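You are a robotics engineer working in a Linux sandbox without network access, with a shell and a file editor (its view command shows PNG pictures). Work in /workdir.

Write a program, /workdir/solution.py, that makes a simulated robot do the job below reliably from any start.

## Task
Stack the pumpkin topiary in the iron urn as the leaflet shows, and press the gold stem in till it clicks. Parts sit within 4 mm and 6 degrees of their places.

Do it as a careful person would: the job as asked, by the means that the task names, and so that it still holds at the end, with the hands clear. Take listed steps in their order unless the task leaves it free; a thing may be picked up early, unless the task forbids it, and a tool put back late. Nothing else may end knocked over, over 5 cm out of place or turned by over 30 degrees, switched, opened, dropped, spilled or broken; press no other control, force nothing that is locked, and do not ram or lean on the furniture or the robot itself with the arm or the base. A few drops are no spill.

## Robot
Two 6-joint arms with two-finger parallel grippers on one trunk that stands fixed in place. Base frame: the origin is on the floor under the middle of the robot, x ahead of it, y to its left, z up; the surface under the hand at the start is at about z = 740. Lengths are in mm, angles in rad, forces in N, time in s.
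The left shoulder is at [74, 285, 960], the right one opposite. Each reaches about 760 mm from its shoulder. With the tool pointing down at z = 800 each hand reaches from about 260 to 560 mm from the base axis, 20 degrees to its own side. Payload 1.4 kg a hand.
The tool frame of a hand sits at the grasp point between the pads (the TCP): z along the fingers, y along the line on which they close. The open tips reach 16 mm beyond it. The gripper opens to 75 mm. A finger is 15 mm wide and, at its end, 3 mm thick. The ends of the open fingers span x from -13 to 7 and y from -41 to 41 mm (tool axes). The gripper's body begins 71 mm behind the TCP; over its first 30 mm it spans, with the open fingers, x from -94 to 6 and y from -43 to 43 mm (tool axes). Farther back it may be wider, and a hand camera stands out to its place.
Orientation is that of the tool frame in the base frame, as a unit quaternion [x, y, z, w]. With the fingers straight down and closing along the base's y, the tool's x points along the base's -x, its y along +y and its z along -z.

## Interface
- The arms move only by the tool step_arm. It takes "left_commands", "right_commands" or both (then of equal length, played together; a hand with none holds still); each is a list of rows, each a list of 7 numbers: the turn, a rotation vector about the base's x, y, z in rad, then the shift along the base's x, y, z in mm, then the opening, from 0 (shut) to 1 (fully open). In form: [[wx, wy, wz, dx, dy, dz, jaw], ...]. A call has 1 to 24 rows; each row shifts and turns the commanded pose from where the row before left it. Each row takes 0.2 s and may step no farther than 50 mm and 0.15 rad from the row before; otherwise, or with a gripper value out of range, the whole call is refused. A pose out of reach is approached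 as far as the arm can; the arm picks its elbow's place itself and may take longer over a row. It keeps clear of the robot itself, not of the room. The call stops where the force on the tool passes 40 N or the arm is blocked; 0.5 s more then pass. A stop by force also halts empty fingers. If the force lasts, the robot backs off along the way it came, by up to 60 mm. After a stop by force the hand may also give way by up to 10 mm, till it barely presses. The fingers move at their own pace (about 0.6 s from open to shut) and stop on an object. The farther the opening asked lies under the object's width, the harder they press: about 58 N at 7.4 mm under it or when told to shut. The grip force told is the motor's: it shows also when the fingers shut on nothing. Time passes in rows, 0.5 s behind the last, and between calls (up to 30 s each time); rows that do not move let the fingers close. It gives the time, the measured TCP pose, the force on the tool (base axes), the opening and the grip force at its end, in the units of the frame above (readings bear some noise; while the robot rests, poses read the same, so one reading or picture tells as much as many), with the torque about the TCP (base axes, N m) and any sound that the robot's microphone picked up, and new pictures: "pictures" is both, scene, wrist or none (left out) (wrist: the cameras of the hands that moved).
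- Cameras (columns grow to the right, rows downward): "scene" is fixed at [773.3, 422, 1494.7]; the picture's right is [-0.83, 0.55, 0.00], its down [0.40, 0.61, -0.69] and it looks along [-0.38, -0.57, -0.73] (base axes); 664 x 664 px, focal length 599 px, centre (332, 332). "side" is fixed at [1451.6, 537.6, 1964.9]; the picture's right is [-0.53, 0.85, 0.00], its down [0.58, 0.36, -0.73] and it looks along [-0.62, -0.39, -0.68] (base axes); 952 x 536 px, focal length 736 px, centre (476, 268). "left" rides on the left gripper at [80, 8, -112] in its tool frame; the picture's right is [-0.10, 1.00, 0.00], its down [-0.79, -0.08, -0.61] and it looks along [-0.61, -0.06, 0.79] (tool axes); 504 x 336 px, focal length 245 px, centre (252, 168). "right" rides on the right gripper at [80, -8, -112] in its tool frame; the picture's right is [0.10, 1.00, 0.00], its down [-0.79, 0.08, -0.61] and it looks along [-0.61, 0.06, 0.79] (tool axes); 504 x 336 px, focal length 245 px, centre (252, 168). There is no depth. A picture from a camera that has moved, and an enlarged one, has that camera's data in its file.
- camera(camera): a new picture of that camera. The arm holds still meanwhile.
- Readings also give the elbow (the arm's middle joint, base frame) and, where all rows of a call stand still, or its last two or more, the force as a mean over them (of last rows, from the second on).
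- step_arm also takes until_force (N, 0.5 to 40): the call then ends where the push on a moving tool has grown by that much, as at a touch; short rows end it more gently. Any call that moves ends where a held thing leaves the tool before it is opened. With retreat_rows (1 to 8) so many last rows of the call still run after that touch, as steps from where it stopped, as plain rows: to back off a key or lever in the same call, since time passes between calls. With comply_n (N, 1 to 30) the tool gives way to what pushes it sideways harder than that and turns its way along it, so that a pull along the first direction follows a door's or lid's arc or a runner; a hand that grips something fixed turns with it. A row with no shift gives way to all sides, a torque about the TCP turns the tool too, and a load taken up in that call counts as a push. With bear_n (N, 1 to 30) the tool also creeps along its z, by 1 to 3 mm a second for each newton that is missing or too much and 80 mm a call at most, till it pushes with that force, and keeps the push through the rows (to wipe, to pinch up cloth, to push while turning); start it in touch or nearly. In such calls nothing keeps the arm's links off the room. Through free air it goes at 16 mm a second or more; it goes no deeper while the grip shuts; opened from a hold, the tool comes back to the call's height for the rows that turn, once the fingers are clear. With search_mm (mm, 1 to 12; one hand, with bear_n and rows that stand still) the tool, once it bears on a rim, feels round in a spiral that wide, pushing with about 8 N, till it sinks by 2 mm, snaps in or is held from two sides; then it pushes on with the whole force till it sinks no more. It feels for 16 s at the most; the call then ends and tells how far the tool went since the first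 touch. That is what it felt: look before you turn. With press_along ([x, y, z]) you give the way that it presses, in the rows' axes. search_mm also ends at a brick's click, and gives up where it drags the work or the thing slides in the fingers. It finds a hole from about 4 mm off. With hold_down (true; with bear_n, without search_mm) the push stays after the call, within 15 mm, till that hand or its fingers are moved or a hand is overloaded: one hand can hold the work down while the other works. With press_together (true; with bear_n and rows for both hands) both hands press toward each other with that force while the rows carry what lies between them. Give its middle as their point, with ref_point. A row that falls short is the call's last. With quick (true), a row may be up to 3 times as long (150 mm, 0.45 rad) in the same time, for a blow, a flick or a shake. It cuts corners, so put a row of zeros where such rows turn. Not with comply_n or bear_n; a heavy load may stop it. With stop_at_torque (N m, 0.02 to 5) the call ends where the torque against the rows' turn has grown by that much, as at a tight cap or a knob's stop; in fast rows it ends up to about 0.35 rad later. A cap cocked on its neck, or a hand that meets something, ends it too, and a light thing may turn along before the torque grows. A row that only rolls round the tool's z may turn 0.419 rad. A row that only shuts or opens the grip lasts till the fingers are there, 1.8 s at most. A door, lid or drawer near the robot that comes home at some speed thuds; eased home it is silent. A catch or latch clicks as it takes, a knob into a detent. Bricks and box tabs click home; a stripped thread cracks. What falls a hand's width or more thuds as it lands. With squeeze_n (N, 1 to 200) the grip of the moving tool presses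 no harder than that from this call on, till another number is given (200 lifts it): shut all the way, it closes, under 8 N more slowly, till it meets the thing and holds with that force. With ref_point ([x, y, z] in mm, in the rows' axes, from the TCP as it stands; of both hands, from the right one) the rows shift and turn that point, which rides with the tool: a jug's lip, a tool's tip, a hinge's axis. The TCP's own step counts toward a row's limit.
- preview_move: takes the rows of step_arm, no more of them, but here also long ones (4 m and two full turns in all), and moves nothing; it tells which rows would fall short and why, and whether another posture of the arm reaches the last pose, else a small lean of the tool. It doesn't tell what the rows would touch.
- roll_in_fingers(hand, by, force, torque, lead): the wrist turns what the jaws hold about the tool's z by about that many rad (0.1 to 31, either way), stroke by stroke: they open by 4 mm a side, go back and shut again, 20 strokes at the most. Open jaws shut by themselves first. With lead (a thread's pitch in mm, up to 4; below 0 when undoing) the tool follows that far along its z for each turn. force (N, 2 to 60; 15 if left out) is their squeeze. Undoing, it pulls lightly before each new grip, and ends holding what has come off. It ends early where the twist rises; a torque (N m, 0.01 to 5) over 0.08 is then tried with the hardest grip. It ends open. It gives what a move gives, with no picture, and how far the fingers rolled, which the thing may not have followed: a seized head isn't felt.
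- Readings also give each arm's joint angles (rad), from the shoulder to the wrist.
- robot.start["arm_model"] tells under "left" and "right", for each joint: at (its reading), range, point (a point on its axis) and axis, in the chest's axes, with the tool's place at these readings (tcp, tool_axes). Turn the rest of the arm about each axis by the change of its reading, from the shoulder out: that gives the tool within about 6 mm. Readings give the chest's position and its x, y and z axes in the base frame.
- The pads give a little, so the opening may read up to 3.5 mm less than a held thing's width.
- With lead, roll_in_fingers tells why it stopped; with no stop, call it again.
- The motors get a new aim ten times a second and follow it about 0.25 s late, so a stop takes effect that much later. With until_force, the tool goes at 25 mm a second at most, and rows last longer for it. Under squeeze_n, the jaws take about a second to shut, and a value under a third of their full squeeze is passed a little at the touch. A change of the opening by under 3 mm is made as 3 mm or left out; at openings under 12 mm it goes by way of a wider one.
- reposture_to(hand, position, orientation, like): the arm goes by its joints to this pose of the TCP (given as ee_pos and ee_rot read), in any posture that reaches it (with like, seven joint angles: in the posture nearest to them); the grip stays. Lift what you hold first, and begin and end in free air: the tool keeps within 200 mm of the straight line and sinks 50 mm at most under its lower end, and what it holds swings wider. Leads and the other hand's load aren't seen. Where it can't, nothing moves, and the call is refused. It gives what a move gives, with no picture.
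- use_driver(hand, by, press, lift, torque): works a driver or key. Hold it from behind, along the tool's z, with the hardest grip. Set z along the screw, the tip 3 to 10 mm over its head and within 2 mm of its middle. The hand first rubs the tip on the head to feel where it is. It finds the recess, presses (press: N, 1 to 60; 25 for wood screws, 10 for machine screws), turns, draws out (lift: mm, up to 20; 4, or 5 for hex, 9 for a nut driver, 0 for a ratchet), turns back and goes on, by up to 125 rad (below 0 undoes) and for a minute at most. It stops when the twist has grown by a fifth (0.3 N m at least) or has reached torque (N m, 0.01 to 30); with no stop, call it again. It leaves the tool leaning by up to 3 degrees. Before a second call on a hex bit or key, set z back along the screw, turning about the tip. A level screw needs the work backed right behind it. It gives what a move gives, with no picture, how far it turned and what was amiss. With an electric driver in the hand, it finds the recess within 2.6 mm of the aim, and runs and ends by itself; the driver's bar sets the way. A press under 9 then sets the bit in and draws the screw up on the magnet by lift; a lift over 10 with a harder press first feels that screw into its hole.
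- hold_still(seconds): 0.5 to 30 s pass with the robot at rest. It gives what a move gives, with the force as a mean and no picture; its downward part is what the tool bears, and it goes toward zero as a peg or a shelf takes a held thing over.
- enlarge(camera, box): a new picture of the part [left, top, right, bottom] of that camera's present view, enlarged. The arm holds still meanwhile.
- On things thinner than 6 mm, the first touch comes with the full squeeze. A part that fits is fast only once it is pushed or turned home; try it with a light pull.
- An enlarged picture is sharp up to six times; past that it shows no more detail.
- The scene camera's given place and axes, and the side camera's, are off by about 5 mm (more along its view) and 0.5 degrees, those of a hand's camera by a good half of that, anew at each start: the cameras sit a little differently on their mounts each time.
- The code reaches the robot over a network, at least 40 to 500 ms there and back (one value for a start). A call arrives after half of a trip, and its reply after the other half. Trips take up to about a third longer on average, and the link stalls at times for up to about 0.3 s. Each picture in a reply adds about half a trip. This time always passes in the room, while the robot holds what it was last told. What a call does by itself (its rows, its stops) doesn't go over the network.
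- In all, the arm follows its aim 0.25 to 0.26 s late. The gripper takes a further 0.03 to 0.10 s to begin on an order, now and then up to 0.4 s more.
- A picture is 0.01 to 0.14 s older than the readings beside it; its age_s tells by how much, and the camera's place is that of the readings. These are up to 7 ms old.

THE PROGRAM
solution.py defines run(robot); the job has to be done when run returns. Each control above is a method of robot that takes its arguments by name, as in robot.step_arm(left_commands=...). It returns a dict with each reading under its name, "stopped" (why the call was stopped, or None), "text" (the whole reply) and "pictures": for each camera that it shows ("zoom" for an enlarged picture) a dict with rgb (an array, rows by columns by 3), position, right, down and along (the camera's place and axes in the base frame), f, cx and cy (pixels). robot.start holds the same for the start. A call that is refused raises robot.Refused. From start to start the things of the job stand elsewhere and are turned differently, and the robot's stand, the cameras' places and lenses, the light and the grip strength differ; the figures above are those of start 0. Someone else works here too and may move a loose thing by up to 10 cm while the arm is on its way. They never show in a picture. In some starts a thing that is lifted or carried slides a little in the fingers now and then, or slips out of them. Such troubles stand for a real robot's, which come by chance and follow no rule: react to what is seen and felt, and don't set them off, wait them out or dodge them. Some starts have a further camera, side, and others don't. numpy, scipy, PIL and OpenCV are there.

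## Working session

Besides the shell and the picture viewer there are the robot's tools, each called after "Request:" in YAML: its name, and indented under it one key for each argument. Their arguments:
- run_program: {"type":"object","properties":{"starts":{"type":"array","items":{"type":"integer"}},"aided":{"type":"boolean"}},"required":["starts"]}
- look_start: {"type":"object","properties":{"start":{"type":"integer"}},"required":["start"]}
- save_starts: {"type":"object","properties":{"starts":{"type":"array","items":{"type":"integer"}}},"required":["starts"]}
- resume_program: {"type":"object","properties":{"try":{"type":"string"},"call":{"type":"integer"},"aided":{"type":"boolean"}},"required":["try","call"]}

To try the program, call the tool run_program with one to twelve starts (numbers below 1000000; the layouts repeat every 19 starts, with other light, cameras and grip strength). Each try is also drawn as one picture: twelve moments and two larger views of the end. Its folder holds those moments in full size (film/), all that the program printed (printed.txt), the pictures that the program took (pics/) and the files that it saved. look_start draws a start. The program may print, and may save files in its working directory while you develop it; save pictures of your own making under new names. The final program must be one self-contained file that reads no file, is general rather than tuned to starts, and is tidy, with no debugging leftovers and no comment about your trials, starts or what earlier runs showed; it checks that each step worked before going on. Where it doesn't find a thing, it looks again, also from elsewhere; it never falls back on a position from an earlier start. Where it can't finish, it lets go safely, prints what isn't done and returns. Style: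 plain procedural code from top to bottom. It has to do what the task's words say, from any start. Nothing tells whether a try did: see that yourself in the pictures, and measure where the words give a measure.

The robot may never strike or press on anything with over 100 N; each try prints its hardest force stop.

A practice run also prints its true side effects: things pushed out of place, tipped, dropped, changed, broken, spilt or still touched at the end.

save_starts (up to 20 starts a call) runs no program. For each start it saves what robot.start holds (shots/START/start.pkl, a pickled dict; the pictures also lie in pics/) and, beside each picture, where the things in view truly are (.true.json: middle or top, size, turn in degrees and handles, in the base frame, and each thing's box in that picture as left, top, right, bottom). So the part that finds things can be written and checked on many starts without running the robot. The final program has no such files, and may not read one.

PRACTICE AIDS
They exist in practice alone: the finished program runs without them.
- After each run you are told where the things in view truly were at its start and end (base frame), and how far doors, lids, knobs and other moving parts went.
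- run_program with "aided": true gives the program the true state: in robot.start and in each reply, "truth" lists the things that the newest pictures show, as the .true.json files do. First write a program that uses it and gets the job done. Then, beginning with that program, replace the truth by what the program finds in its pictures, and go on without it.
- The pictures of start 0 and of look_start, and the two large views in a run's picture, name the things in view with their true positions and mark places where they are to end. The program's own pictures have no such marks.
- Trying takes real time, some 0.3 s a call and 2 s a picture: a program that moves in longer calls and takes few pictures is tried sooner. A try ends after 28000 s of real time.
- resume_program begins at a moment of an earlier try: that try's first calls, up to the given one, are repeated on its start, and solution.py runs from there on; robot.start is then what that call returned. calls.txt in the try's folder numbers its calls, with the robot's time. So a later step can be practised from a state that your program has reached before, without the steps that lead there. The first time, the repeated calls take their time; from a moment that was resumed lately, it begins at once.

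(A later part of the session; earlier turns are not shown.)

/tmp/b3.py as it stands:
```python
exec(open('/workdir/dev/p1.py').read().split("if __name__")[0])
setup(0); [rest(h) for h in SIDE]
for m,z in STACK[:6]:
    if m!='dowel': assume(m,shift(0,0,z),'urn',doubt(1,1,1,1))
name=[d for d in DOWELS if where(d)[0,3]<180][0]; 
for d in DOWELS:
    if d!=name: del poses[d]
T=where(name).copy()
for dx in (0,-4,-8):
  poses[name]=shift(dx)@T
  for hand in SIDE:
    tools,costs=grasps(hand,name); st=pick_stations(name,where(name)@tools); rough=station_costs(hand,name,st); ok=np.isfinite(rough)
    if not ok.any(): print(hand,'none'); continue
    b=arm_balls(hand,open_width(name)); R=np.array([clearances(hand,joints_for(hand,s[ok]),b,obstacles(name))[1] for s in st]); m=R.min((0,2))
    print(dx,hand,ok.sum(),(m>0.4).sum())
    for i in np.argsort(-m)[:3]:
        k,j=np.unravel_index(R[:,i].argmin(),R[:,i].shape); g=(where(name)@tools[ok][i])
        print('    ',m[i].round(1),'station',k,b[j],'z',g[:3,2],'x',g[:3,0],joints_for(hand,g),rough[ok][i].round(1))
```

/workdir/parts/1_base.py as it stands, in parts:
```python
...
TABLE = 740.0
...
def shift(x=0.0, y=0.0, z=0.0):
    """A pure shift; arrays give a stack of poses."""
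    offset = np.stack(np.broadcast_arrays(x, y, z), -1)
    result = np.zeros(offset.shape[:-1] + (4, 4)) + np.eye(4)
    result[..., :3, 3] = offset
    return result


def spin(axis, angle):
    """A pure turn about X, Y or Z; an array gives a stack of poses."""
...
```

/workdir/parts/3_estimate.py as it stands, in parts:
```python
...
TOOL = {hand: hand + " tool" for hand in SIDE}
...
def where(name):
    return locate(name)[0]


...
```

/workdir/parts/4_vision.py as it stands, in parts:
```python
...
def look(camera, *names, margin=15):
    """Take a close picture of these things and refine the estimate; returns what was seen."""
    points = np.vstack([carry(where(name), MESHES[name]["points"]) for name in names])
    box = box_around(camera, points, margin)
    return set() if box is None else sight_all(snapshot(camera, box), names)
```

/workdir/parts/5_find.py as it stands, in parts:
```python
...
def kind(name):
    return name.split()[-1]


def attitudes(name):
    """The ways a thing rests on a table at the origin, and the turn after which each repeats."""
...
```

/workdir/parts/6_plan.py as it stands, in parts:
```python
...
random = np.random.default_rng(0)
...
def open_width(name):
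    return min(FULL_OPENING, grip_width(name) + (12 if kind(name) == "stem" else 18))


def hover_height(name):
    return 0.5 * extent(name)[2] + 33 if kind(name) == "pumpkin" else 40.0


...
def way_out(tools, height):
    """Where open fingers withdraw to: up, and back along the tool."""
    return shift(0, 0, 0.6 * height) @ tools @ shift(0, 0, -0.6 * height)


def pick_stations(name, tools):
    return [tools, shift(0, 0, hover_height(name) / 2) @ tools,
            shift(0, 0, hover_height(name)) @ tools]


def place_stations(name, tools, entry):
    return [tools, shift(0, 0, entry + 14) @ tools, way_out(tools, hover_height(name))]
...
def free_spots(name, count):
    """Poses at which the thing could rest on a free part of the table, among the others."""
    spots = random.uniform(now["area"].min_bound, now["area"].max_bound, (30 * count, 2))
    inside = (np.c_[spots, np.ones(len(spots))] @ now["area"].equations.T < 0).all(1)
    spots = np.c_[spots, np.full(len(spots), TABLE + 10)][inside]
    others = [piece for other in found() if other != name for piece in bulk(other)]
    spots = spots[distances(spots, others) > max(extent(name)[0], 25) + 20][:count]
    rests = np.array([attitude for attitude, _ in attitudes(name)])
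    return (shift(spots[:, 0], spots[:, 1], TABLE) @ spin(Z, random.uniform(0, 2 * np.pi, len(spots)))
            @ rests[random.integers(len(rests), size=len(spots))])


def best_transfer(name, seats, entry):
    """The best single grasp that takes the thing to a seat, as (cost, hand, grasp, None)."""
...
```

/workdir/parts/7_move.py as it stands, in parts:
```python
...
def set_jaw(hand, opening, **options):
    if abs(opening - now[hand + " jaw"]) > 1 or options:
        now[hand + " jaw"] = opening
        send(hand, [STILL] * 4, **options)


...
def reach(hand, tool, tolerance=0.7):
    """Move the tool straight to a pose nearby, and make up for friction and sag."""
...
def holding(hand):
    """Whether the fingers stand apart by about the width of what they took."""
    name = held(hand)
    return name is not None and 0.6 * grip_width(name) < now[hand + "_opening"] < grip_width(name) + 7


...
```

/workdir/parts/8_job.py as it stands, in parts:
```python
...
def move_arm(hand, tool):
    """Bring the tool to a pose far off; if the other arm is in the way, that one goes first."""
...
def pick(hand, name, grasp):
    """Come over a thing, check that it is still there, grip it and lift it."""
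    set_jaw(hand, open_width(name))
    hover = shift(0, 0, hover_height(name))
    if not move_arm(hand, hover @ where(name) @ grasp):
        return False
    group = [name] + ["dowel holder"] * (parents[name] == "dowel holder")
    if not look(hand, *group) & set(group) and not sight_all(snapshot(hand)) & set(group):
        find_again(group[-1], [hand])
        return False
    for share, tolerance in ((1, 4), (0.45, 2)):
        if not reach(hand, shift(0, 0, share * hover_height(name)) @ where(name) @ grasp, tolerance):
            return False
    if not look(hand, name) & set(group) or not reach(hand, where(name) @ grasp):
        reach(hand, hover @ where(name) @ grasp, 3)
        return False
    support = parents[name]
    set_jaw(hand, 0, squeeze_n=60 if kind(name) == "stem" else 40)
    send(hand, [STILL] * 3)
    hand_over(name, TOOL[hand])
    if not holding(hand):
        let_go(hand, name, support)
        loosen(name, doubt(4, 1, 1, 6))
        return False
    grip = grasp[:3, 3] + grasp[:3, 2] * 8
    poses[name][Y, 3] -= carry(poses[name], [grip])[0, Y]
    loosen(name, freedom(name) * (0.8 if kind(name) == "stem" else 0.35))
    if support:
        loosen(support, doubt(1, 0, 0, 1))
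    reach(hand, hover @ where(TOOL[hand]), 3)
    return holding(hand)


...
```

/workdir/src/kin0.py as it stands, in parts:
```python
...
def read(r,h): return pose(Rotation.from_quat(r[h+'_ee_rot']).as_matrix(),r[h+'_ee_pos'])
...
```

```bash
cd /workdir && python - <<'P'
import re
def sub(f,a,b):
    s=open(f).read(); assert s.count(a)==1,(f,a,s.count(a)); open(f,'w').write(s.replace(a,b))
sub('parts/6_plan.py','''def pick_stations(name, tools):
    return [tools, shift(0, 0, hover_height(name) / 2) @ tools,
            shift(0, 0, hover_height(name)) @ tools]
''','''def pick_stations(name, tools):
    """The grasp, a pose straight over it, and the one where the hand arrives and leaves."""
    height = hover_height(name)
    top = way_out(tools, height) if kind(name) == "dowel" else shift(0, 0, height) @ tools
    return [tools, shift(0, 0, 0.5 * height) @ tools, top]
''')
sub('parts/6_plan.py','''    rests = np.array([attitude for attitude, _ in attitudes(name)])
    return (shift(spots[:, 0], spots[:, 1], TABLE) @ spin(Z, random.uniform(0, 2 * np.pi, len(spots)))
            @ rests[random.integers(len(rests), size=len(spots))])
''','''    rests = np.array([attitude for attitude, _ in attitudes(name)])
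    yaw, roll = random.uniform(0, 2 * np.pi, (2, len(spots)))
    return (shift(spots[:, 0], spots[:, 1], TABLE) @ spin(Z, yaw)
            @ rests[random.integers(len(rests), size=len(spots))]
            @ spin(Z, roll * (kind(name) == "dowel")))
''')
sub('parts/8_job.py','''    set_jaw(hand, open_width(name))
    hover = shift(0, 0, hover_height(name))
    if not move_arm(hand, hover @ where(name) @ grasp):
        return False
''','''    def station(number):
        return pick_stations(name, where(name) @ grasp)[number]

    set_jaw(hand, open_width(name))
    if not move_arm(hand, station(2)):
        return False
''')
sub('parts/8_job.py','''    for share, tolerance in ((1, 4), (0.45, 2)):
        if not reach(hand, shift(0, 0, share * hover_height(name)) @ where(name) @ grasp, tolerance):
            return False
    if not look(hand, name) & set(group) or not reach(hand, where(name) @ grasp):
        reach(hand, hover @ where(name) @ grasp, 3)
        return False
''','''    if not reach(hand, station(2), 4) or not reach(hand, station(1), 2):
        return False
    if not look(hand, name) & set(group) or not reach(hand, station(0)):
        reach(hand, station(2), 3)
        return False
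''')
sub('parts/8_job.py','''    reach(hand, hover @ where(TOOL[hand]), 3)
    return holding(hand)
''','''    _, over, away = pick_stations(name, where(TOOL[hand]))
    if support:
        reach(hand, over, 1.5)
    reach(hand, away, 3)
    return holding(hand)
''')
P
python /tmp/b3.py; (python dev/p1.py 0 1 2 3 4 5 6 7 8 9 > /tmp/p1a.txt 2>&1 &); timeout 560 python dev/p1.py 10 11 12 13 14 15 16 17 18 > /tmp/p1b.txt 2>&1; cat /tmp/p1a.txt /tmp/p1b.txt
```

```text
0 left 807 3
     1.1 station 1 [ 6.   4.  16.6  0.   3. ] z [-0.51 -0.26 -0.82] x [-0.73 -0.37  0.57] [-1.12  1.4   0.55  1.18 -0.61  1.59] 1.2
     0.7 station 1 [ 6.   4.  16.6  0.   3. ] z [-0.45 -0.23 -0.87] x [-0.77 -0.39  0.5 ] [-1.13  1.37  0.55  1.2  -0.52  1.61] 1.3
     0.5 station 0 [   6.  -44.    0. -175.   42.] z [-0.51 -0.26 -0.82] x [-0.73 -0.37  0.57] [-1.11  1.4   0.55  1.19 -0.61  1.59] 1.3
0 right 1963 169
     9.1 station 1 [ 6.   5.  15.3 13.5  1.8] z [-0.57  0.   -0.82] x [-0.82 -0.    0.57] [ 0.24  0.61  2.24  0.89  0.14 -0.2 ] 0.0
     8.7 station 1 [ 6.   5.  15.3 13.5  1.8] z [-0.64  0.   -0.77] x [-0.77  0.    0.64] [ 0.23  0.7   2.17  0.96  0.15 -0.18] 0.0
     8.5 station 1 [ 6.   4.  16.6  0.   3. ] z [-0.5  -0.   -0.87] x [-0.87 -0.    0.5 ] [ 0.25  0.52  2.32  0.82  0.12 -0.22] 0.0
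-4 left 822 0
     -1.2 station 1 [ 6.   4.  16.6  0.   3. ] z [-0.51 -0.26 -0.82] x [-0.73 -0.37  0.57] [-1.12  1.37  0.59  1.16 -0.61  1.59] 1.1
     -1.7 station 1 [ 6.   4.  16.6  0.   3. ] z [-0.51 -0.26 -0.82] x [-0.73 -0.37  0.57] [-1.12  1.38  0.6   1.15 -0.61  1.6 ] 1.0
     -2.0 station 1 [  6.  -15.  -16.6   0.    3. ] z [-0.77 -0.39 -0.5 ] x [ 0.45  0.23 -0.87] [-1.13  1.33  0.65  1.11 -1.05 -1.51] 1.2
-4 right 1932 92
     7.0 station 1 [ 6.   5.  15.3 13.5  1.8] z [-0.71 -0.   -0.71] x [-0.71  0.    0.71] [ 0.23  0.78  2.12  1.02  0.16 -0.16] 0.0
     6.5 station 1 [ 6.   4.  16.6  0.   3. ] z [-0.64  0.   -0.77] x [-0.77  0.    0.64] [ 0.23  0.69  2.19  0.95  0.15 -0.18] 0.0
     6.2 station 1 [ 6.   5.  15.3 13.5  1.8] z [-0.57  0.   -0.82] x [-0.82 -0.    0.57] [ 0.24  0.6   2.26  0.89  0.14 -0.2 ] 0.0
-8 left 831 0
     -2.1 station 1 [  6.    3.   18.2 -14.    4.5] z [-0.51 -0.26 -0.82] x [-0.73 -0.37  0.57] [-1.13  1.35  0.64  1.12 -0.61  1.61] 0.9
     -3.7 station 1 [  6.    3.   18.2 -14.    4.5] z [-0.45 -0.23 -0.87] x [-0.77 -0.39  0.5 ] [-1.15  1.33  0.64  1.14 -0.52  1.63] 0.9
     -4.0 station 1 [ 6.   4.  16.6  0.   3. ] z [-0.51 -0.26 -0.82] x [-0.73 -0.37  0.57] [-1.13  1.35  0.64  1.13 -0.61  1.61] 0.9
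-8 right 1899 32
     5.0 station 1 [ 6.   5.  15.3 13.5  1.8] z [-0.71 -0.   -0.71] x [-0.71  0.    0.71] [ 0.23  0.77  2.13  1.01  0.16 -0.16] 0.0
     4.8 station 1 [ 6.   5.  15.3 13.5  1.8] z [-0.77  0.   -0.64] x [-0.64 -0.    0.77] [ 0.22  0.86  2.06  1.08  0.17 -0.14] 0.0
     4.4 station 1 [  6.    4.  -16.6   0.    3. ] z [-0.81  0.13 -0.57] x [-0.57  0.09  0.82] [ 0.12  0.93  2.03  1.13  0.23 -0.16] 0.0
0 [True, True] [346. -91.] [array([186., 255., 981.]), array([ 202., -409.,  980.])]  11s fir r0.2/14 | red r0.2/32 | ora r0.1/29 | sec r0.5/4 | yel r0.2/44 | whi r0.4/11 | thi r1.3/25 | bro r0.1/27 | gre r0.2/24 | gol r1.4/90 22232232232332232232332232332233
1 [True, True] [424.  82.] [array([229., 380., 993.]), array([ 259., -266.,  986.])]  21s thi r0.1/29 | red l0.2/44 | ora r0.1/36 | sec r0.2/35 | yel l0.1/27 | whi l0.7/18 | fir l0.2/29 | bro l0.1/27 | gre l0.2/36 | gol r3.5/135 r1.2/90 222322322322322323322332232332232233
2 [True, True] [406.  93.] [array([210., 387., 986.]), array([ 230., -263.,  990.])]  16s thi r0.1/29 | red l0.1/27 | ora r0.2/36 | fir l0.2/25 | yel l0.1/32 | whi r0.2/36 | sec l0.2/29 | bro l0.0/27 | gre r0.2/42 | gol r1.2/90 22232232232232232232332232232232
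3 [True, True] [632.   3.] [array([437., 308., 983.]), array([ 353., -304.,  989.])]  18s sec r0.3/45 | red l0.3/44 | ora r0.3/48 | fir r0.3/50 | yel l0.4/48 | whi r0.6/54 | thi l0.5/54 | bro l2.7/52 | gre l1.5/55 | gol r2.7/119 r0.9/90 2223223223223223223222242232332222232
4 [True, True] [317. 115.] [array([232., 389., 996.]), array([ 252., -256.,  980.])]  26s fir l0.2/25 | red l0.1/27 | ora r0.2/29 | sec l0.2/25 | yel l0.1/27 | whi l0.1/29 | thi l0.2/25 | bro l0.1/24 | gre l0.3/29 | gol l4.4/150 l1.0/90 22233223223233223222223322322322222232
5 [True, True] [334. 111.] [array([215., 441., 982.]), array([ 177., -263.,  985.])]  27s thi r0.2/25 | red l0.1/27 | ora r0.2/29 | fir l0.2/25 | yel l0.1/27 | whi l0.2/18 | sec l0.2/29 | bro l0.1/27 | gre l0.1/29 | gol l2.6/119 l0.9/90 22232232222332232332332232232332232
6 [True, True] [437.  42.] [array([256., 341., 985.]), array([ 237., -264.,  989.])]  26s thi r0.1/25 | red l0.1/24 | ora r0.1/29 | sec r0.1/29 | yel l0.1/27 | whi r0.2/29 | fir r0.2/35 | bro l0.1/27 | gre r0.2/36 | gol r5.6/110 l0.6/90 222322322322322322322322322322263232
7 [True, True] [469.  87.] [array([228., 394., 989.]), array([ 342., -261.,  988.])]  16s thi r0.1/35 | red l0.1/27 | ora r0.1/36 | fir l0.2/25 | yel l0.1/27 | whi l0.1/29 | sec l0.2/35 | bro l0.1/32 | gre l0.2/29 | gol r1.3/90 222322322222332232332233223223232232
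10 [True, True] [570.   2.] [array([351., 308., 992.]), array([ 370., -315.,  981.])]  20s thi r0.1/35 | red l0.2/40 | ora r0.2/36 | sec r0.3/40 | yel l0.2/44 | whi r0.2/42 | fir l0.4/50 | bro l0.4/44 | gre r0.3/48 | gol r3.3/145 l0.7/90 22222232232232232232222522322332273232
11 [True, True] [467. 272.] [array([ 208.,  526., 1026.]), array([ 188., -271.,  986.])]  20s fir l0.1/25 | red l0.1/27 | ora r2.1/60 | sec l0.2/25 | yel l0.0/27 | whi l0.2/42 | thi l0.2/25 | bro l0.0/27 | gre l0.2/42 | gol r3.1/59 l0.9/90 2223233222223322323222332332322232333
12 [True, True] [515.  83.] [array([317., 380., 992.]), array([ 345., -261.,  987.])]  16s thi l0.2/25 | red l0.2/19 | ora l0.2/36 | sec l0.2/29 | yel l0.1/32 | whi l0.1/36 | fir l0.3/35 | bro l0.1/36 | gre l0.2/36 | gol l2.4/85 222232232223222232232232232232232332
13 [True, True] [464.  65.] [array([262., 355., 980.]), array([ 215., -267.,  986.])]  17s thi r0.2/29 | red l0.2/27 | ora r0.1/36 | fir l0.2/25 | yel l0.1/36 | whi l0.1/24 | sec l0.2/29 | bro l0.1/32 | gre l0.1/29 | gol l1.2/75 222322322323322322322232232232362
14 [True, True] [407.  23.] [array([ 197.,  323., 1009.]), array([ 201., -277.,  995.])]  33s thi r0.1/25 | red l0.1/27 | ora r2.2/63 l0.1/29 | sec r0.1/25 | yel l1.2/19 | whi r0.1/29 | fir r0.1/29 | bro l0.1/27 | gre l0.1/29 | gol r6.8/150 r3.5/119 l1.2/90 22232242232232232232232232232332223363333
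15 [True, True] [640. 107.] [array([409., 412., 980.]), array([ 503., -271.,  983.])]  20s fir l0.2/40 | red l0.1/40 | ora r2.1/60 | sec l0.3/45 | yel l0.2/44 | whi l0.3/48 | thi l0.4/50 | bro l0.3/48 | gre l0.5/48 | gol r2.8/119 r1.0/95 222232232232222322322322232232232222233
16 [True, True] [481. -14.] [array([288., 284., 989.]), array([ 276., -313., 1009.])]  11s thi r0.1/25 | red l0.1/27 | ora r0.2/48 | sec r0.1/29 | yel l0.1/36 | whi l0.1/36 | fir r0.1/35 | bro l0.1/40 | gre l0.2/48 | gol r1.1/95 22232232222232232232232232232232
17 [True, True] [559.  27.] [array([327., 330., 984.]), array([ 391., -275.,  996.])]  15s fir r0.2/35 | red l0.1/36 | ora r0.1/42 | sec l0.3/40 | yel l0.1/40 | whi l0.3/42 | thi l0.4/45 | bro l0.2/44 | gre l0.3/48 | gol l1.4/90 222322322322223223223222242232232442
18 [True, True] [483. 184.] [array([331., 499., 982.]), array([ 324., -262.,  992.])]  20s fir l0.1/25 | red l0.0/27 | ora r0.3/48 | sec l0.2/25 | yel l0.1/40 | whi r0.7/54 | thi l0.2/25 | bro l0.5/44 | gre l0.1/36 | gol l3.7/85 2233223222223322322322332332332362
```

```bash
cd /workdir && cat dev/lg.sh; dev/lg.sh 013_start0 228 256 'xxxx' 170 | head -70
```

```text
#!/bin/bash
# usage: lg.sh run from to [pattern to drop]
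awk -v a=${2:-0} -v b=${3:-99999} '$1+0>=a && $1+0<=b' /workdir/runs/$1/out.txt | grep -vE "${4:- ok  | pic |find_path|watch|best_transfer.*dowel}" | sed 's/  */ /g; s/ pumpkin//g; s/ collar//g' | cut -c1-${5:-175}
 229.9 - travel right [-0.48 -0.64 2.15 1.47 0.84 1.91] = True tcp [ 232.9 -281.1 1037.7] F [0.3, 0.0, -1.1] open 74.8 
 229.9 - watch right [339.04 -91.48 903.36] 190 () = True 
 229.9 - misfit orange 112 = 0.23 P[ 0.4 -0.2 111.2]/1/3 e[-8.3 -0.4 -0.6] t0/0 
 229.9 < add_part = True [2.5s]
 229.9 - best_transfer first dowel (arr(18, 4, 4), arr(18,)) 18.50 = (inf, None, None, None) 
 229.9 - best_transfer second dowel (arr(18, 4, 4), arr(18,)) 18.50 = (0.59, right, P[ 0.3 -0.4 40.5]/180/126, None) 
 229.9 > add_part second dowel 145.50
 229.9 - best_transfer second dowel (arr(18, 4, 4), arr(18,)) 18.50 = (0.59, right, P[ 0.3 -0.4 40.5]/180/126, None) 
 229.9 > pick right second dowel P[ 0.3 -0.4 40.5]/180/126
 233.6 - set_jaw right 27.80 = None tcp [ 233.1 -280.7 1038.2] F [0.0, 0.3, -0.5] open 27.3 
 233.6 - find_path right [ 0.55 -0.03 2.51 0.64 -0.02 -0.53] True = ([-0.48 -0.64 2.14 1.48 0.85 1.9 ], [-0.44 -0.38 2.16 0.81 0.41 1.23], [ 0.55 -0.03 2.51 0.64 -0.02 -0
 240.7 - travel right [ 0.55 -0.03 2.51 0.64 -0.02 -0.53] = True tcp [ 197. -194. 827.3] F [-0.3, 0.0, 0.5] open 27.3 
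 240.7 pic 164 right [70, 0, 416, 231]
 240.7 ok gold stem sup 0.81 col 0.92 sur 6.6 sh 0.88 e[-8.2 -0.5 -0.6] t104/106
 240.7 pic 165 right None
 240.7 ok urn sup 0.77 col 1.00 sur 2.6 sh 0.24 e[-8. -0.2 0.1] t0/0
 240.7 ok green sup 0.74 col 0.62 sur 1.9 sh 0.27 e[-8.9 -0.1 -0.1] t0/0
 240.7 ok white + sup 0.60 col 0.10 sur 0.1 sh 0.46 e[-8.2 -0.1 0.1] t0/0
 240.7 > find_again dowel holder (right)
 240.7 pic 166 right None
 240.7 ok urn sup 0.80 col 1.00 sur 1.6 sh 0.25 e[-8. -0.2 0.1] t0/0
 240.7 ok green sup 0.66 col 0.55 sur 1.0 sh 0.28 e[-8.9 -0.2 -0.1] t0/0
 240.7 ok white sup 0.63 col 0.06 sur 0.0 sh 0.45 e[-8.2 -0.1 0.1] t0/0
 240.7 pic 167 right [105, 0, 453, 232]
 240.7 - seek right dowel holder = False 
 240.7 pic 168 scene None
 240.7 ok urn sup 0.79 col 0.00 sur 5.8 sh 0.65 e[-8.1 -0.5 0.1] t0/0
 240.7 ok red sup 0.72 col 0.69 sur 1.8 sh 0.58 e[-8.2 -0.2 -0.4] t0/0
 240.7 ok yellow sup 0.82 col 0.81 sur 0.2 sh 1.00 e[-7.6 -1.1 -0. ] t0/0
 240.7 ok brown sup 0.73 col 0.64 sur 0.4 sh 1.00 e[-8.1 -0.3 -0. ] t0/0
 240.7 ok orange sup 0.87 col 0.94 sur 1.4 sh 1.00 e[-8.4 -0.6 -0.6] t0/0
 240.7 ok white sup 0.90 col 0.92 sur 0.1 sh 1.00 e[-8.2 -0.2 0.1] t0/0
 240.7 pic 169 scene [352, 208, 465, 321]
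 240.7 pic 170 scene [402, 289, 532, 420]
 240.7 - seek scene dowel holder = False 
 240.7 pic 171 side None
 240.7 ok urn sup 0.73 col 0.00 sur 5.2 sh 0.64 e[-8.3 -0.6 0.1] t0/0
 240.7 ok yellow sup 0.72 col 0.75 sur 0.8 sh 1.00 e[-7.5 -1.1 -0. ] t0/0
 240.7 ok red sup 0.64 col 0.61 sur 5.1 sh 0.72 e[-8.1 -0.2 -0.4] t0/0
 240.7 ok brown sup 0.67 col 0.46 sur 0.5 sh 1.00 e[-8. -0.4 -0. ] t0/0
 240.7 pic 172 side [394, 177, 553, 267]
 240.7 - seek side dowel holder = False 
 240.7 < find_again = False 
 240.7 < pick = False 
 240.7 - find_path right [-0.52 -0.61 2.17 1.49 0.87 1.92] True = ([ 0.55 -0.03 2.5 0.64 -0.02 -0.53], [ 0.35 -0.32 2.26 0.87 0.34 -0.05], [-0.52 -0.61 2.17 1.49 0.87 1.9
 253.4 - travel right [-0.52 -0.61 2.17 1.49 0.87 1.92] = True tcp [ 230.5 -283.8 1025.6] F [0.0, -0.4, -0.2] open 27.3 
 253.4 - watch right [339.01 -91.66 903.39] 190 () = True 
 253.4 > find_again dowel holder (left, right)
 253.4 pic 175 left None
 253.4 ok urn sup 0.71 col 0.18 sur 1.7 sh 0.58 e[-8.2 -0.6 0.1] t0/0
 253.4 ok red sup 0.69 col 0.65 sur 0.9 sh 0.75 e[-8.1 -0.2 -0.4] t0/0
 253.4 ok yellow sup 0.68 col 0.69 sur 1.6 sh 1.00 e[-7.5 -1.2 -0. ] t0/0
 253.4 ok orange sup 0.83 col 0.88 sur 1.9 sh 1.00 e[-8.4 -0.7 -0.6] t0/0
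 253.4 ok brown sup 0.68 col 0.41 sur 0.2 sh 1.00 e[-8. -0.4 -0. ] t0/0
 253.4 ok white sup 0.69 col 0.59 sur 0.4 sh 0.47 e[-8.2 -0.3 0. ] t0/0
 253.4 pic 176 left [106, 0, 244, 92]
 253.4 - seek left dowel holder = True 
 253.4 < find_again = True 
 253.4 - best_transfer second dowel (arr(18, 4, 4), arr(18,)) 18.50 = (0.95, right, P[ 0.3 -1.9 40.3]/170/99, None) 
 253.4 > pick right second dowel P[ 0.3 -1.9 40.3]/170/99
 253.4 - set_jaw right 27.80 = None tcp [ 231. -282.5 1025.6] F [0.0, -0.4, -0.2] open 27.3 
 253.4 - find_path right [ 0.36 0.06 2.47 0.71 0.1 -0.81] True = ([-0.52 -0.61 2.18 1.49 0.86 1.92], [ 0.36 -0.34 2.26 0.84 0.82 0.03], [ 0.36 0.06 2.47 0.71 0.1 -0.81]) 
```

```bash
cd /workdir && dev/lg.sh 013_start1 560 580 ' ok ' 190 | head -24; echo; dev/lg.sh 013_start11 500 520 ' ok ' 190 | head -24; echo; dev/lg.sh 013_start11 608 619 'xxx' 190 | head -34
```

```text
 563.0 - travel left [-0.89 0.89 1.23 0.48 -0.09 -0.06] = True tcp [ 391.6 -145.5 827.3] F [-0.6, 0.5, -0.5] open 27.6 
 563.0 pic 382 left [107, 0, 381, 182]
 563.0 - reach left P[ 390.1 -146.4 825.1]/145/121 4 = True miss [-2.1 -0.5 -2.7 -0. -0.2 -0.1] 
 566.5 - reach left P[ 390.1 -146.4 803.1]/145/121 2 = True miss [ 0.2 -0.8 1.7 0.1 0.1 -0.1] 
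 566.5 pic 385 left [158, 59, 334, 177]
 577.7 - reach left P[ 390. -146.3 785. ]/145/121 = False miss [-0.1 1.9 -2. 0.3 0.2 0.1] 
 579.8 - reach left P[ 390. -146.3 825. ]/145/121 3 = True miss [-0.8 -0.9 3.5 -0. -0.2 -0.1] 
 579.8 < pick = False 

 504.3 - travel left [-1. 0.85 1.23 0.65 -0.08 -0.15] = True tcp [ 332.5 -141.9 827.9] F [-1.1, 1.3, 0.1] open 28.2 
 504.3 pic 327 left [0, 0, 504, 336]
 504.3 - reach left P[ 331.1 -141.7 826. ]/155/116 4 = True miss [-1.8 0. -1.9 0. 0.1 -0.3] 
 506.6 - reach left P[ 331.1 -141.7 804. ]/155/116 2 = True miss [-0.7 0.6 -2. 0.1 0.1 -0.3] 
 506.6 pic 329 left [171, 58, 340, 171]
 517.8 - reach left P[ 330.6 -141. 786. ]/155/116 = False miss [-0.6 1.2 -2.7 0.3 0. -0.3] 
 519.9 - reach left P[ 330.6 -141. 826. ]/155/116 3 = True miss [ 0.9 -1.2 3.5 -0. -0.2 0. ] 
 519.9 < pick = False 
 519.9 - find_path left [ 0.88 -0.24 2.04 1.22 -1.11 -1.68] True = ([-1. 0.84 1.27 0.61 -0.09 -0.16], [-0.05 -0.2 1.77 1.18 -0.54 -1.21], [ 0.88 -0.24 2.04 1.22 -1.11 -1.68]) 

 609.3 - set_jaw left 54.00 = None tcp [ 283.9 390.3 1060.2] F [0.4, 0.8, -0.5] open 53.8 
 609.3 - find_path left [-0.45 0.95 1.19 0.55 -0.05 -0.09] True = ([ 0.92 -0.36 2.04 1.22 -1.14 -1.33], [-0.39 -0.22 1.72 1.06 -0.7 -1.16], [-0.45 0.95 1.19 0.55 -0.05 -0.09]) 
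 618.1 - travel left [-0.45 0.95 1.19 0.55 -0.05 -0.09] = True tcp [541.6 60. 801.3] F [-0.8, 0.4, 0.6] open 53.8 
 618.1 pic 395 left [150, 6, 360, 146]
 618.1 NO brown + sup 0.03 col 0.03 sur 1.0 sh 1.00 e[ 33.3 -76.3 -0.2] t0/0
 618.1 pic 396 left None
 618.1 NO brown + sup 0.03 col 0.01 sur 0.7 sh 1.00 e[ 33.3 -76.3 -0.2] t0/0
 618.1 > find_again brown (left)
 618.1 pic 397 left None
 618.1 pic 398 left [115, 0, 504, 260]
 618.1 - seek left brown = False 
 618.1 pic 399 scene None
 618.1 ok urn sup 0.80 col 0.00 sur 4.6 sh 0.60 e[-0.2 1.9 0.2] t0/0
 618.1 ok red sup 0.73 col 0.60 sur 2.1 sh 0.57 e[-0.7 2.6 -0.2] t1/0
 618.1 ok yellow sup 0.81 col 0.82 sur 3.5 sh 0.64 e[ 0.1 2.3 -0.2] t0/0
 618.1 ok dowel holder sup 0.98 col 0.85 sur 3.0 sh 0.76 e[ 0. 0.9 -0.1] t0/0
 618.1 ok orange sup 0.80 col 0.57 sur 0.7 sh 0.40 e[-0.2 2.6 -0.1] t1/0
 618.1 ok white sup 0.89 col 0.86 sur 4.6 sh 0.93 e[-0.1 2.2 -0.4] t0/0
 618.1 pic 400 scene [233, 287, 344, 397]
 618.1 - seek scene brown = True 
 618.1 < find_again = True 
 618.1 < pick = False 
 618.1 - find_path left [ 0.66 -0.58 1.96 1.14 -0.8 -1.27] True = ([-0.45 0.94 1.2 0.55 -0.05 -0.1 ], [-0.11 -0.54 1.79 0.81 -0.27 -0.69], [ 0.66 -0.58 1.96 1.14 -0.8 -1.27]) 
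```

```bash
cd /workdir && dev/lg.sh 013_start3 180 194 'xxx' 150 | tail -32; echo; dev/lg.sh 013_start3 560 572 ' ok ' 170 | tail -14; echo; dev/lg.sh 013_start14 636 650 ' ok ' 190 | head -14; echo; dev/lg.sh 013_start3 868 890 ' ok ' 230 | head -20
```

```text
 183.7 - travel right [0.46 1.02 0.74 0.54 0.18 0.2 ] = True tcp [631.1 2.4 915.1] F [2.8, 1.4, 0.2] open 63.5 
 185.5 - reach right P[627.8 4.3 911.2]/132/-137 2 = True miss [ 1. 0.4 1.8 0.2 -0.4 0.1] 
 185.5 pic 168 right [76, 0, 430, 236]
 185.5 ok red sup 0.65 col 0.64 sur 1.5 sh 0.81 e[-1.8 4.3 0.2] t0/0
 185.5 ok orange sup 0.66 col 0.85 sur 1.4 sh 1.00 e[-2.9 3.5 0.1] t0/0
 185.5 ok second dowel sup 0.90 col 0.60 sur 1.5 sh 0.37 e[-1.8 3.7 -0.7] t0/0
 185.5 pic 169 left [189, 45, 333, 141]
 185.5 ok urn + sup 0.52 col 0.54 sur 2.5 sh 0.29 e[-2.4 3.4 0.1] t0/0
 185.5 ok red + sup 0.49 col 0.62 sur 1.6 sh 0.93 e[-1.9 4.3 0.1] t0/0
 185.5 ok gold stem sup 0.71 col 0.84 sur 4.0 sh 0.67 e[-1.2 3.3 -0.6] t104/106
 185.5 ok orange sup 0.66 col 0.93 sur 2.5 sh 0.76 e[-2.7 3.6 0. ] t0/0
 185.5 ok second dowel sup 0.85 col 0.66 sur 1.4 sh 0.38 e[-1.9 3.8 -0.7] t0/0
 185.5 - cross_check right orange second dowel = [2, 2] 
 193.3 - reach right P[627. 3.6 901.6]/133/-135 1 = False miss [ 0.8 -0.6 3.5 -0.1 0.1 -0.1] 
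 193.3 < line_up = None 
 193.3 > line_up right orange 112

 562.6 - travel left [-0.47 0.91 0.54 0.69 -0.07 -0.07] = True tcp [ 629.3 3.4 1033.6] F [-2.5, 1.6, -1.5] open 44.3 
 563.5 - reach left P[ 628. 6.8 1031.4]/126/151 2 = True miss [ 1. 0.5 -1.2 0. -0.2 -0.2] 
 563.5 pic 513 left [71, 0, 421, 233]
 563.5 pic 514 right [192, 64, 307, 140]
 563.5 - cross_check left green first dowel = [2, 2] 
 571.6 - reach left P[ 628.4 8.2 1021.9]/127/155 1 = False miss [-0.7 1.5 -8.2 0.5 0.8 -0. ] 
 571.6 < line_up = None 
 571.6 > line_up left green 238
 571.6 - reach left P[ 628.4 8.2 1030.9]/127/155 2 = True miss [-0.7 1.5 0.8 0.5 0.8 -0. ] 
 571.6 pic 524 left [71, 0, 419, 232]
 571.6 NO brown + sup 0.17 col 0.21 sur 6.4 sh 0.94 e[-0.4 2.6 -0.5] t0/0
 571.6 pic 525 right [193, 64, 305, 139]
 571.6 - cross_check left green first dowel = [2, 2] 

 636.2 - reach right P[629.1 -33. 801.7]/138/-110 3 = True miss [ 0.2 -0.1 -0.8 0.1 0.1 0. ] 
 636.2 < pick = True 
 636.2 > lay_down right gold stem P[360.4 303. 749.6]/106/136
 638.6 - travel left [-0.25 -0.59 1.82 1.08 -0.47 -0.69] = True tcp [ 269.1 200.1 1131.7] F [-0.3, -0.9, -0.1] open 64.4 
 638.6 - watch left [ 402.44 28.36 1017.36] 190 arr(4, 6) = True 
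 638.6 - find_path right [ 1.16 1.31 0.61 0.42 -0.18 -0.1 ] True = ([0.34 1.29 0.57 0.7 0.52 0.67], [0.63 0.98 0.62 0.1 0.04 0.06], [ 1.16 1.31 0.61 0.42 -0.18 -0.1 ]) 
 647.7 - travel right [ 1.16 1.31 0.61 0.42 -0.18 -0.1 ] = True tcp [358.5 299.6 798.3] F [0.4, 1.3, -0.1] open 18.4 
 647.7 pic 463 right [169, 87, 332, 196]
 647.7 - reach right P[355. 295.6 766.5]/140/-119 2 = False miss [ -3.5 -4. -31.8 -2.4 5.4 1. ] 
 647.7 < lay_down = False 
 647.7 > put_aside right
 649.7 > lay_down right gold stem P[388.1 263.4 749.6]/106/126 0

 871.6 - reach right P[508.4 -6.2 756.7]/176/-64 = True miss [-0.3 0.1 -0. 0.2 -0.2 -0.1] 
 873.2 - set_jaw right 0 = None tcp [507.7 -7.6 756. ] F [-0.9, -1.0, 0.3] open 10.6 
 877.0 - reach right P[507.7 -7.6 796. ]/177/-64 3 = True miss [ 0.1 0. -2. -0.2 0.1 -0. ] 
 877.0 < pick = True 
 877.0 > insert right gold stem 278
 877.0 > line_up right gold stem 278
 877.0 - find_path right [ 0.35 0.72 1.6 -1.07 0.51 -0.16] True = ([ 0.69 1.35 0.37 1.35 -0.07 1.36], [0.56 0.92 0.39 1.31 0.24 1.31], [0.63 0.61 0.51 0.6 0.1 0.86], [ 0.35 0.72 1.6 -1.07 0.51 -0.16]) 
 883.2 !! 799 None ['right hand out of reach, approached as far as the arm can: row 2 (row 2: joint 3 at its end (1 is at the shoulder); short by 18.0 mm and 0.07 rad)']
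 884.2 - find_path right [ 0.35 0.72 1.6 -1.07 0.51 -0.16] False = ([0.62 0.85 0.06 0.79 0.11 0.81], [ 0.5 0.81 0.67 -0.01 0.44 0.29], [ 0.35 0.72 1.6 -1.07 0.51 -0.16]) 
 884.2 !! 800 stopped in row 18 (right hand): the arm was blocked; the commanded pose is now the measured one ['stopped in row 18 (right hand): the arm was blocked; the commanded pose is now the measured one']
 889.0 - travel right [ 0.35 0.72 1.6 -1.07 0.51 -0.16] = False tcp [ 659.5 66.4 1166.3] F [-0.4, 0.1, -0.7] open 10.6 
 889.0 !! 801 None ['right hand out of reach, approached as far as the arm can: row 1 (row 1: joint 3 at its end (1 is at the shoulder); short by 9.0 mm and 0.017 rad)']
 889.8 - reach right P[ 623.9 -2.7 1056.5]/75/53 2 = False miss [ -37.3 -69.9 -104. 16.8 2. -2.8] 
 889.8 < line_up = None 
 889.8 > line_up right gold stem 278
 889.8 - find_path right [ 0.35 0.72 1.6 -1.07 0.51 -0.16] True = ([0.44 1.19 0.03 0.28 0.52 0.18], [ 0.36 0.98 0.88 -0.45 0.5 0.05], [ 0.35 0.72 1.6 -1.07 0.51 -0.16]) 
 889.8 !! 802 stopped in row 13 (right hand): the arm was blocked; the commanded pose is now the measured one ['stopped in row 13 (right hand): the arm was blocked; the commanded pose is now the measured one']
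```

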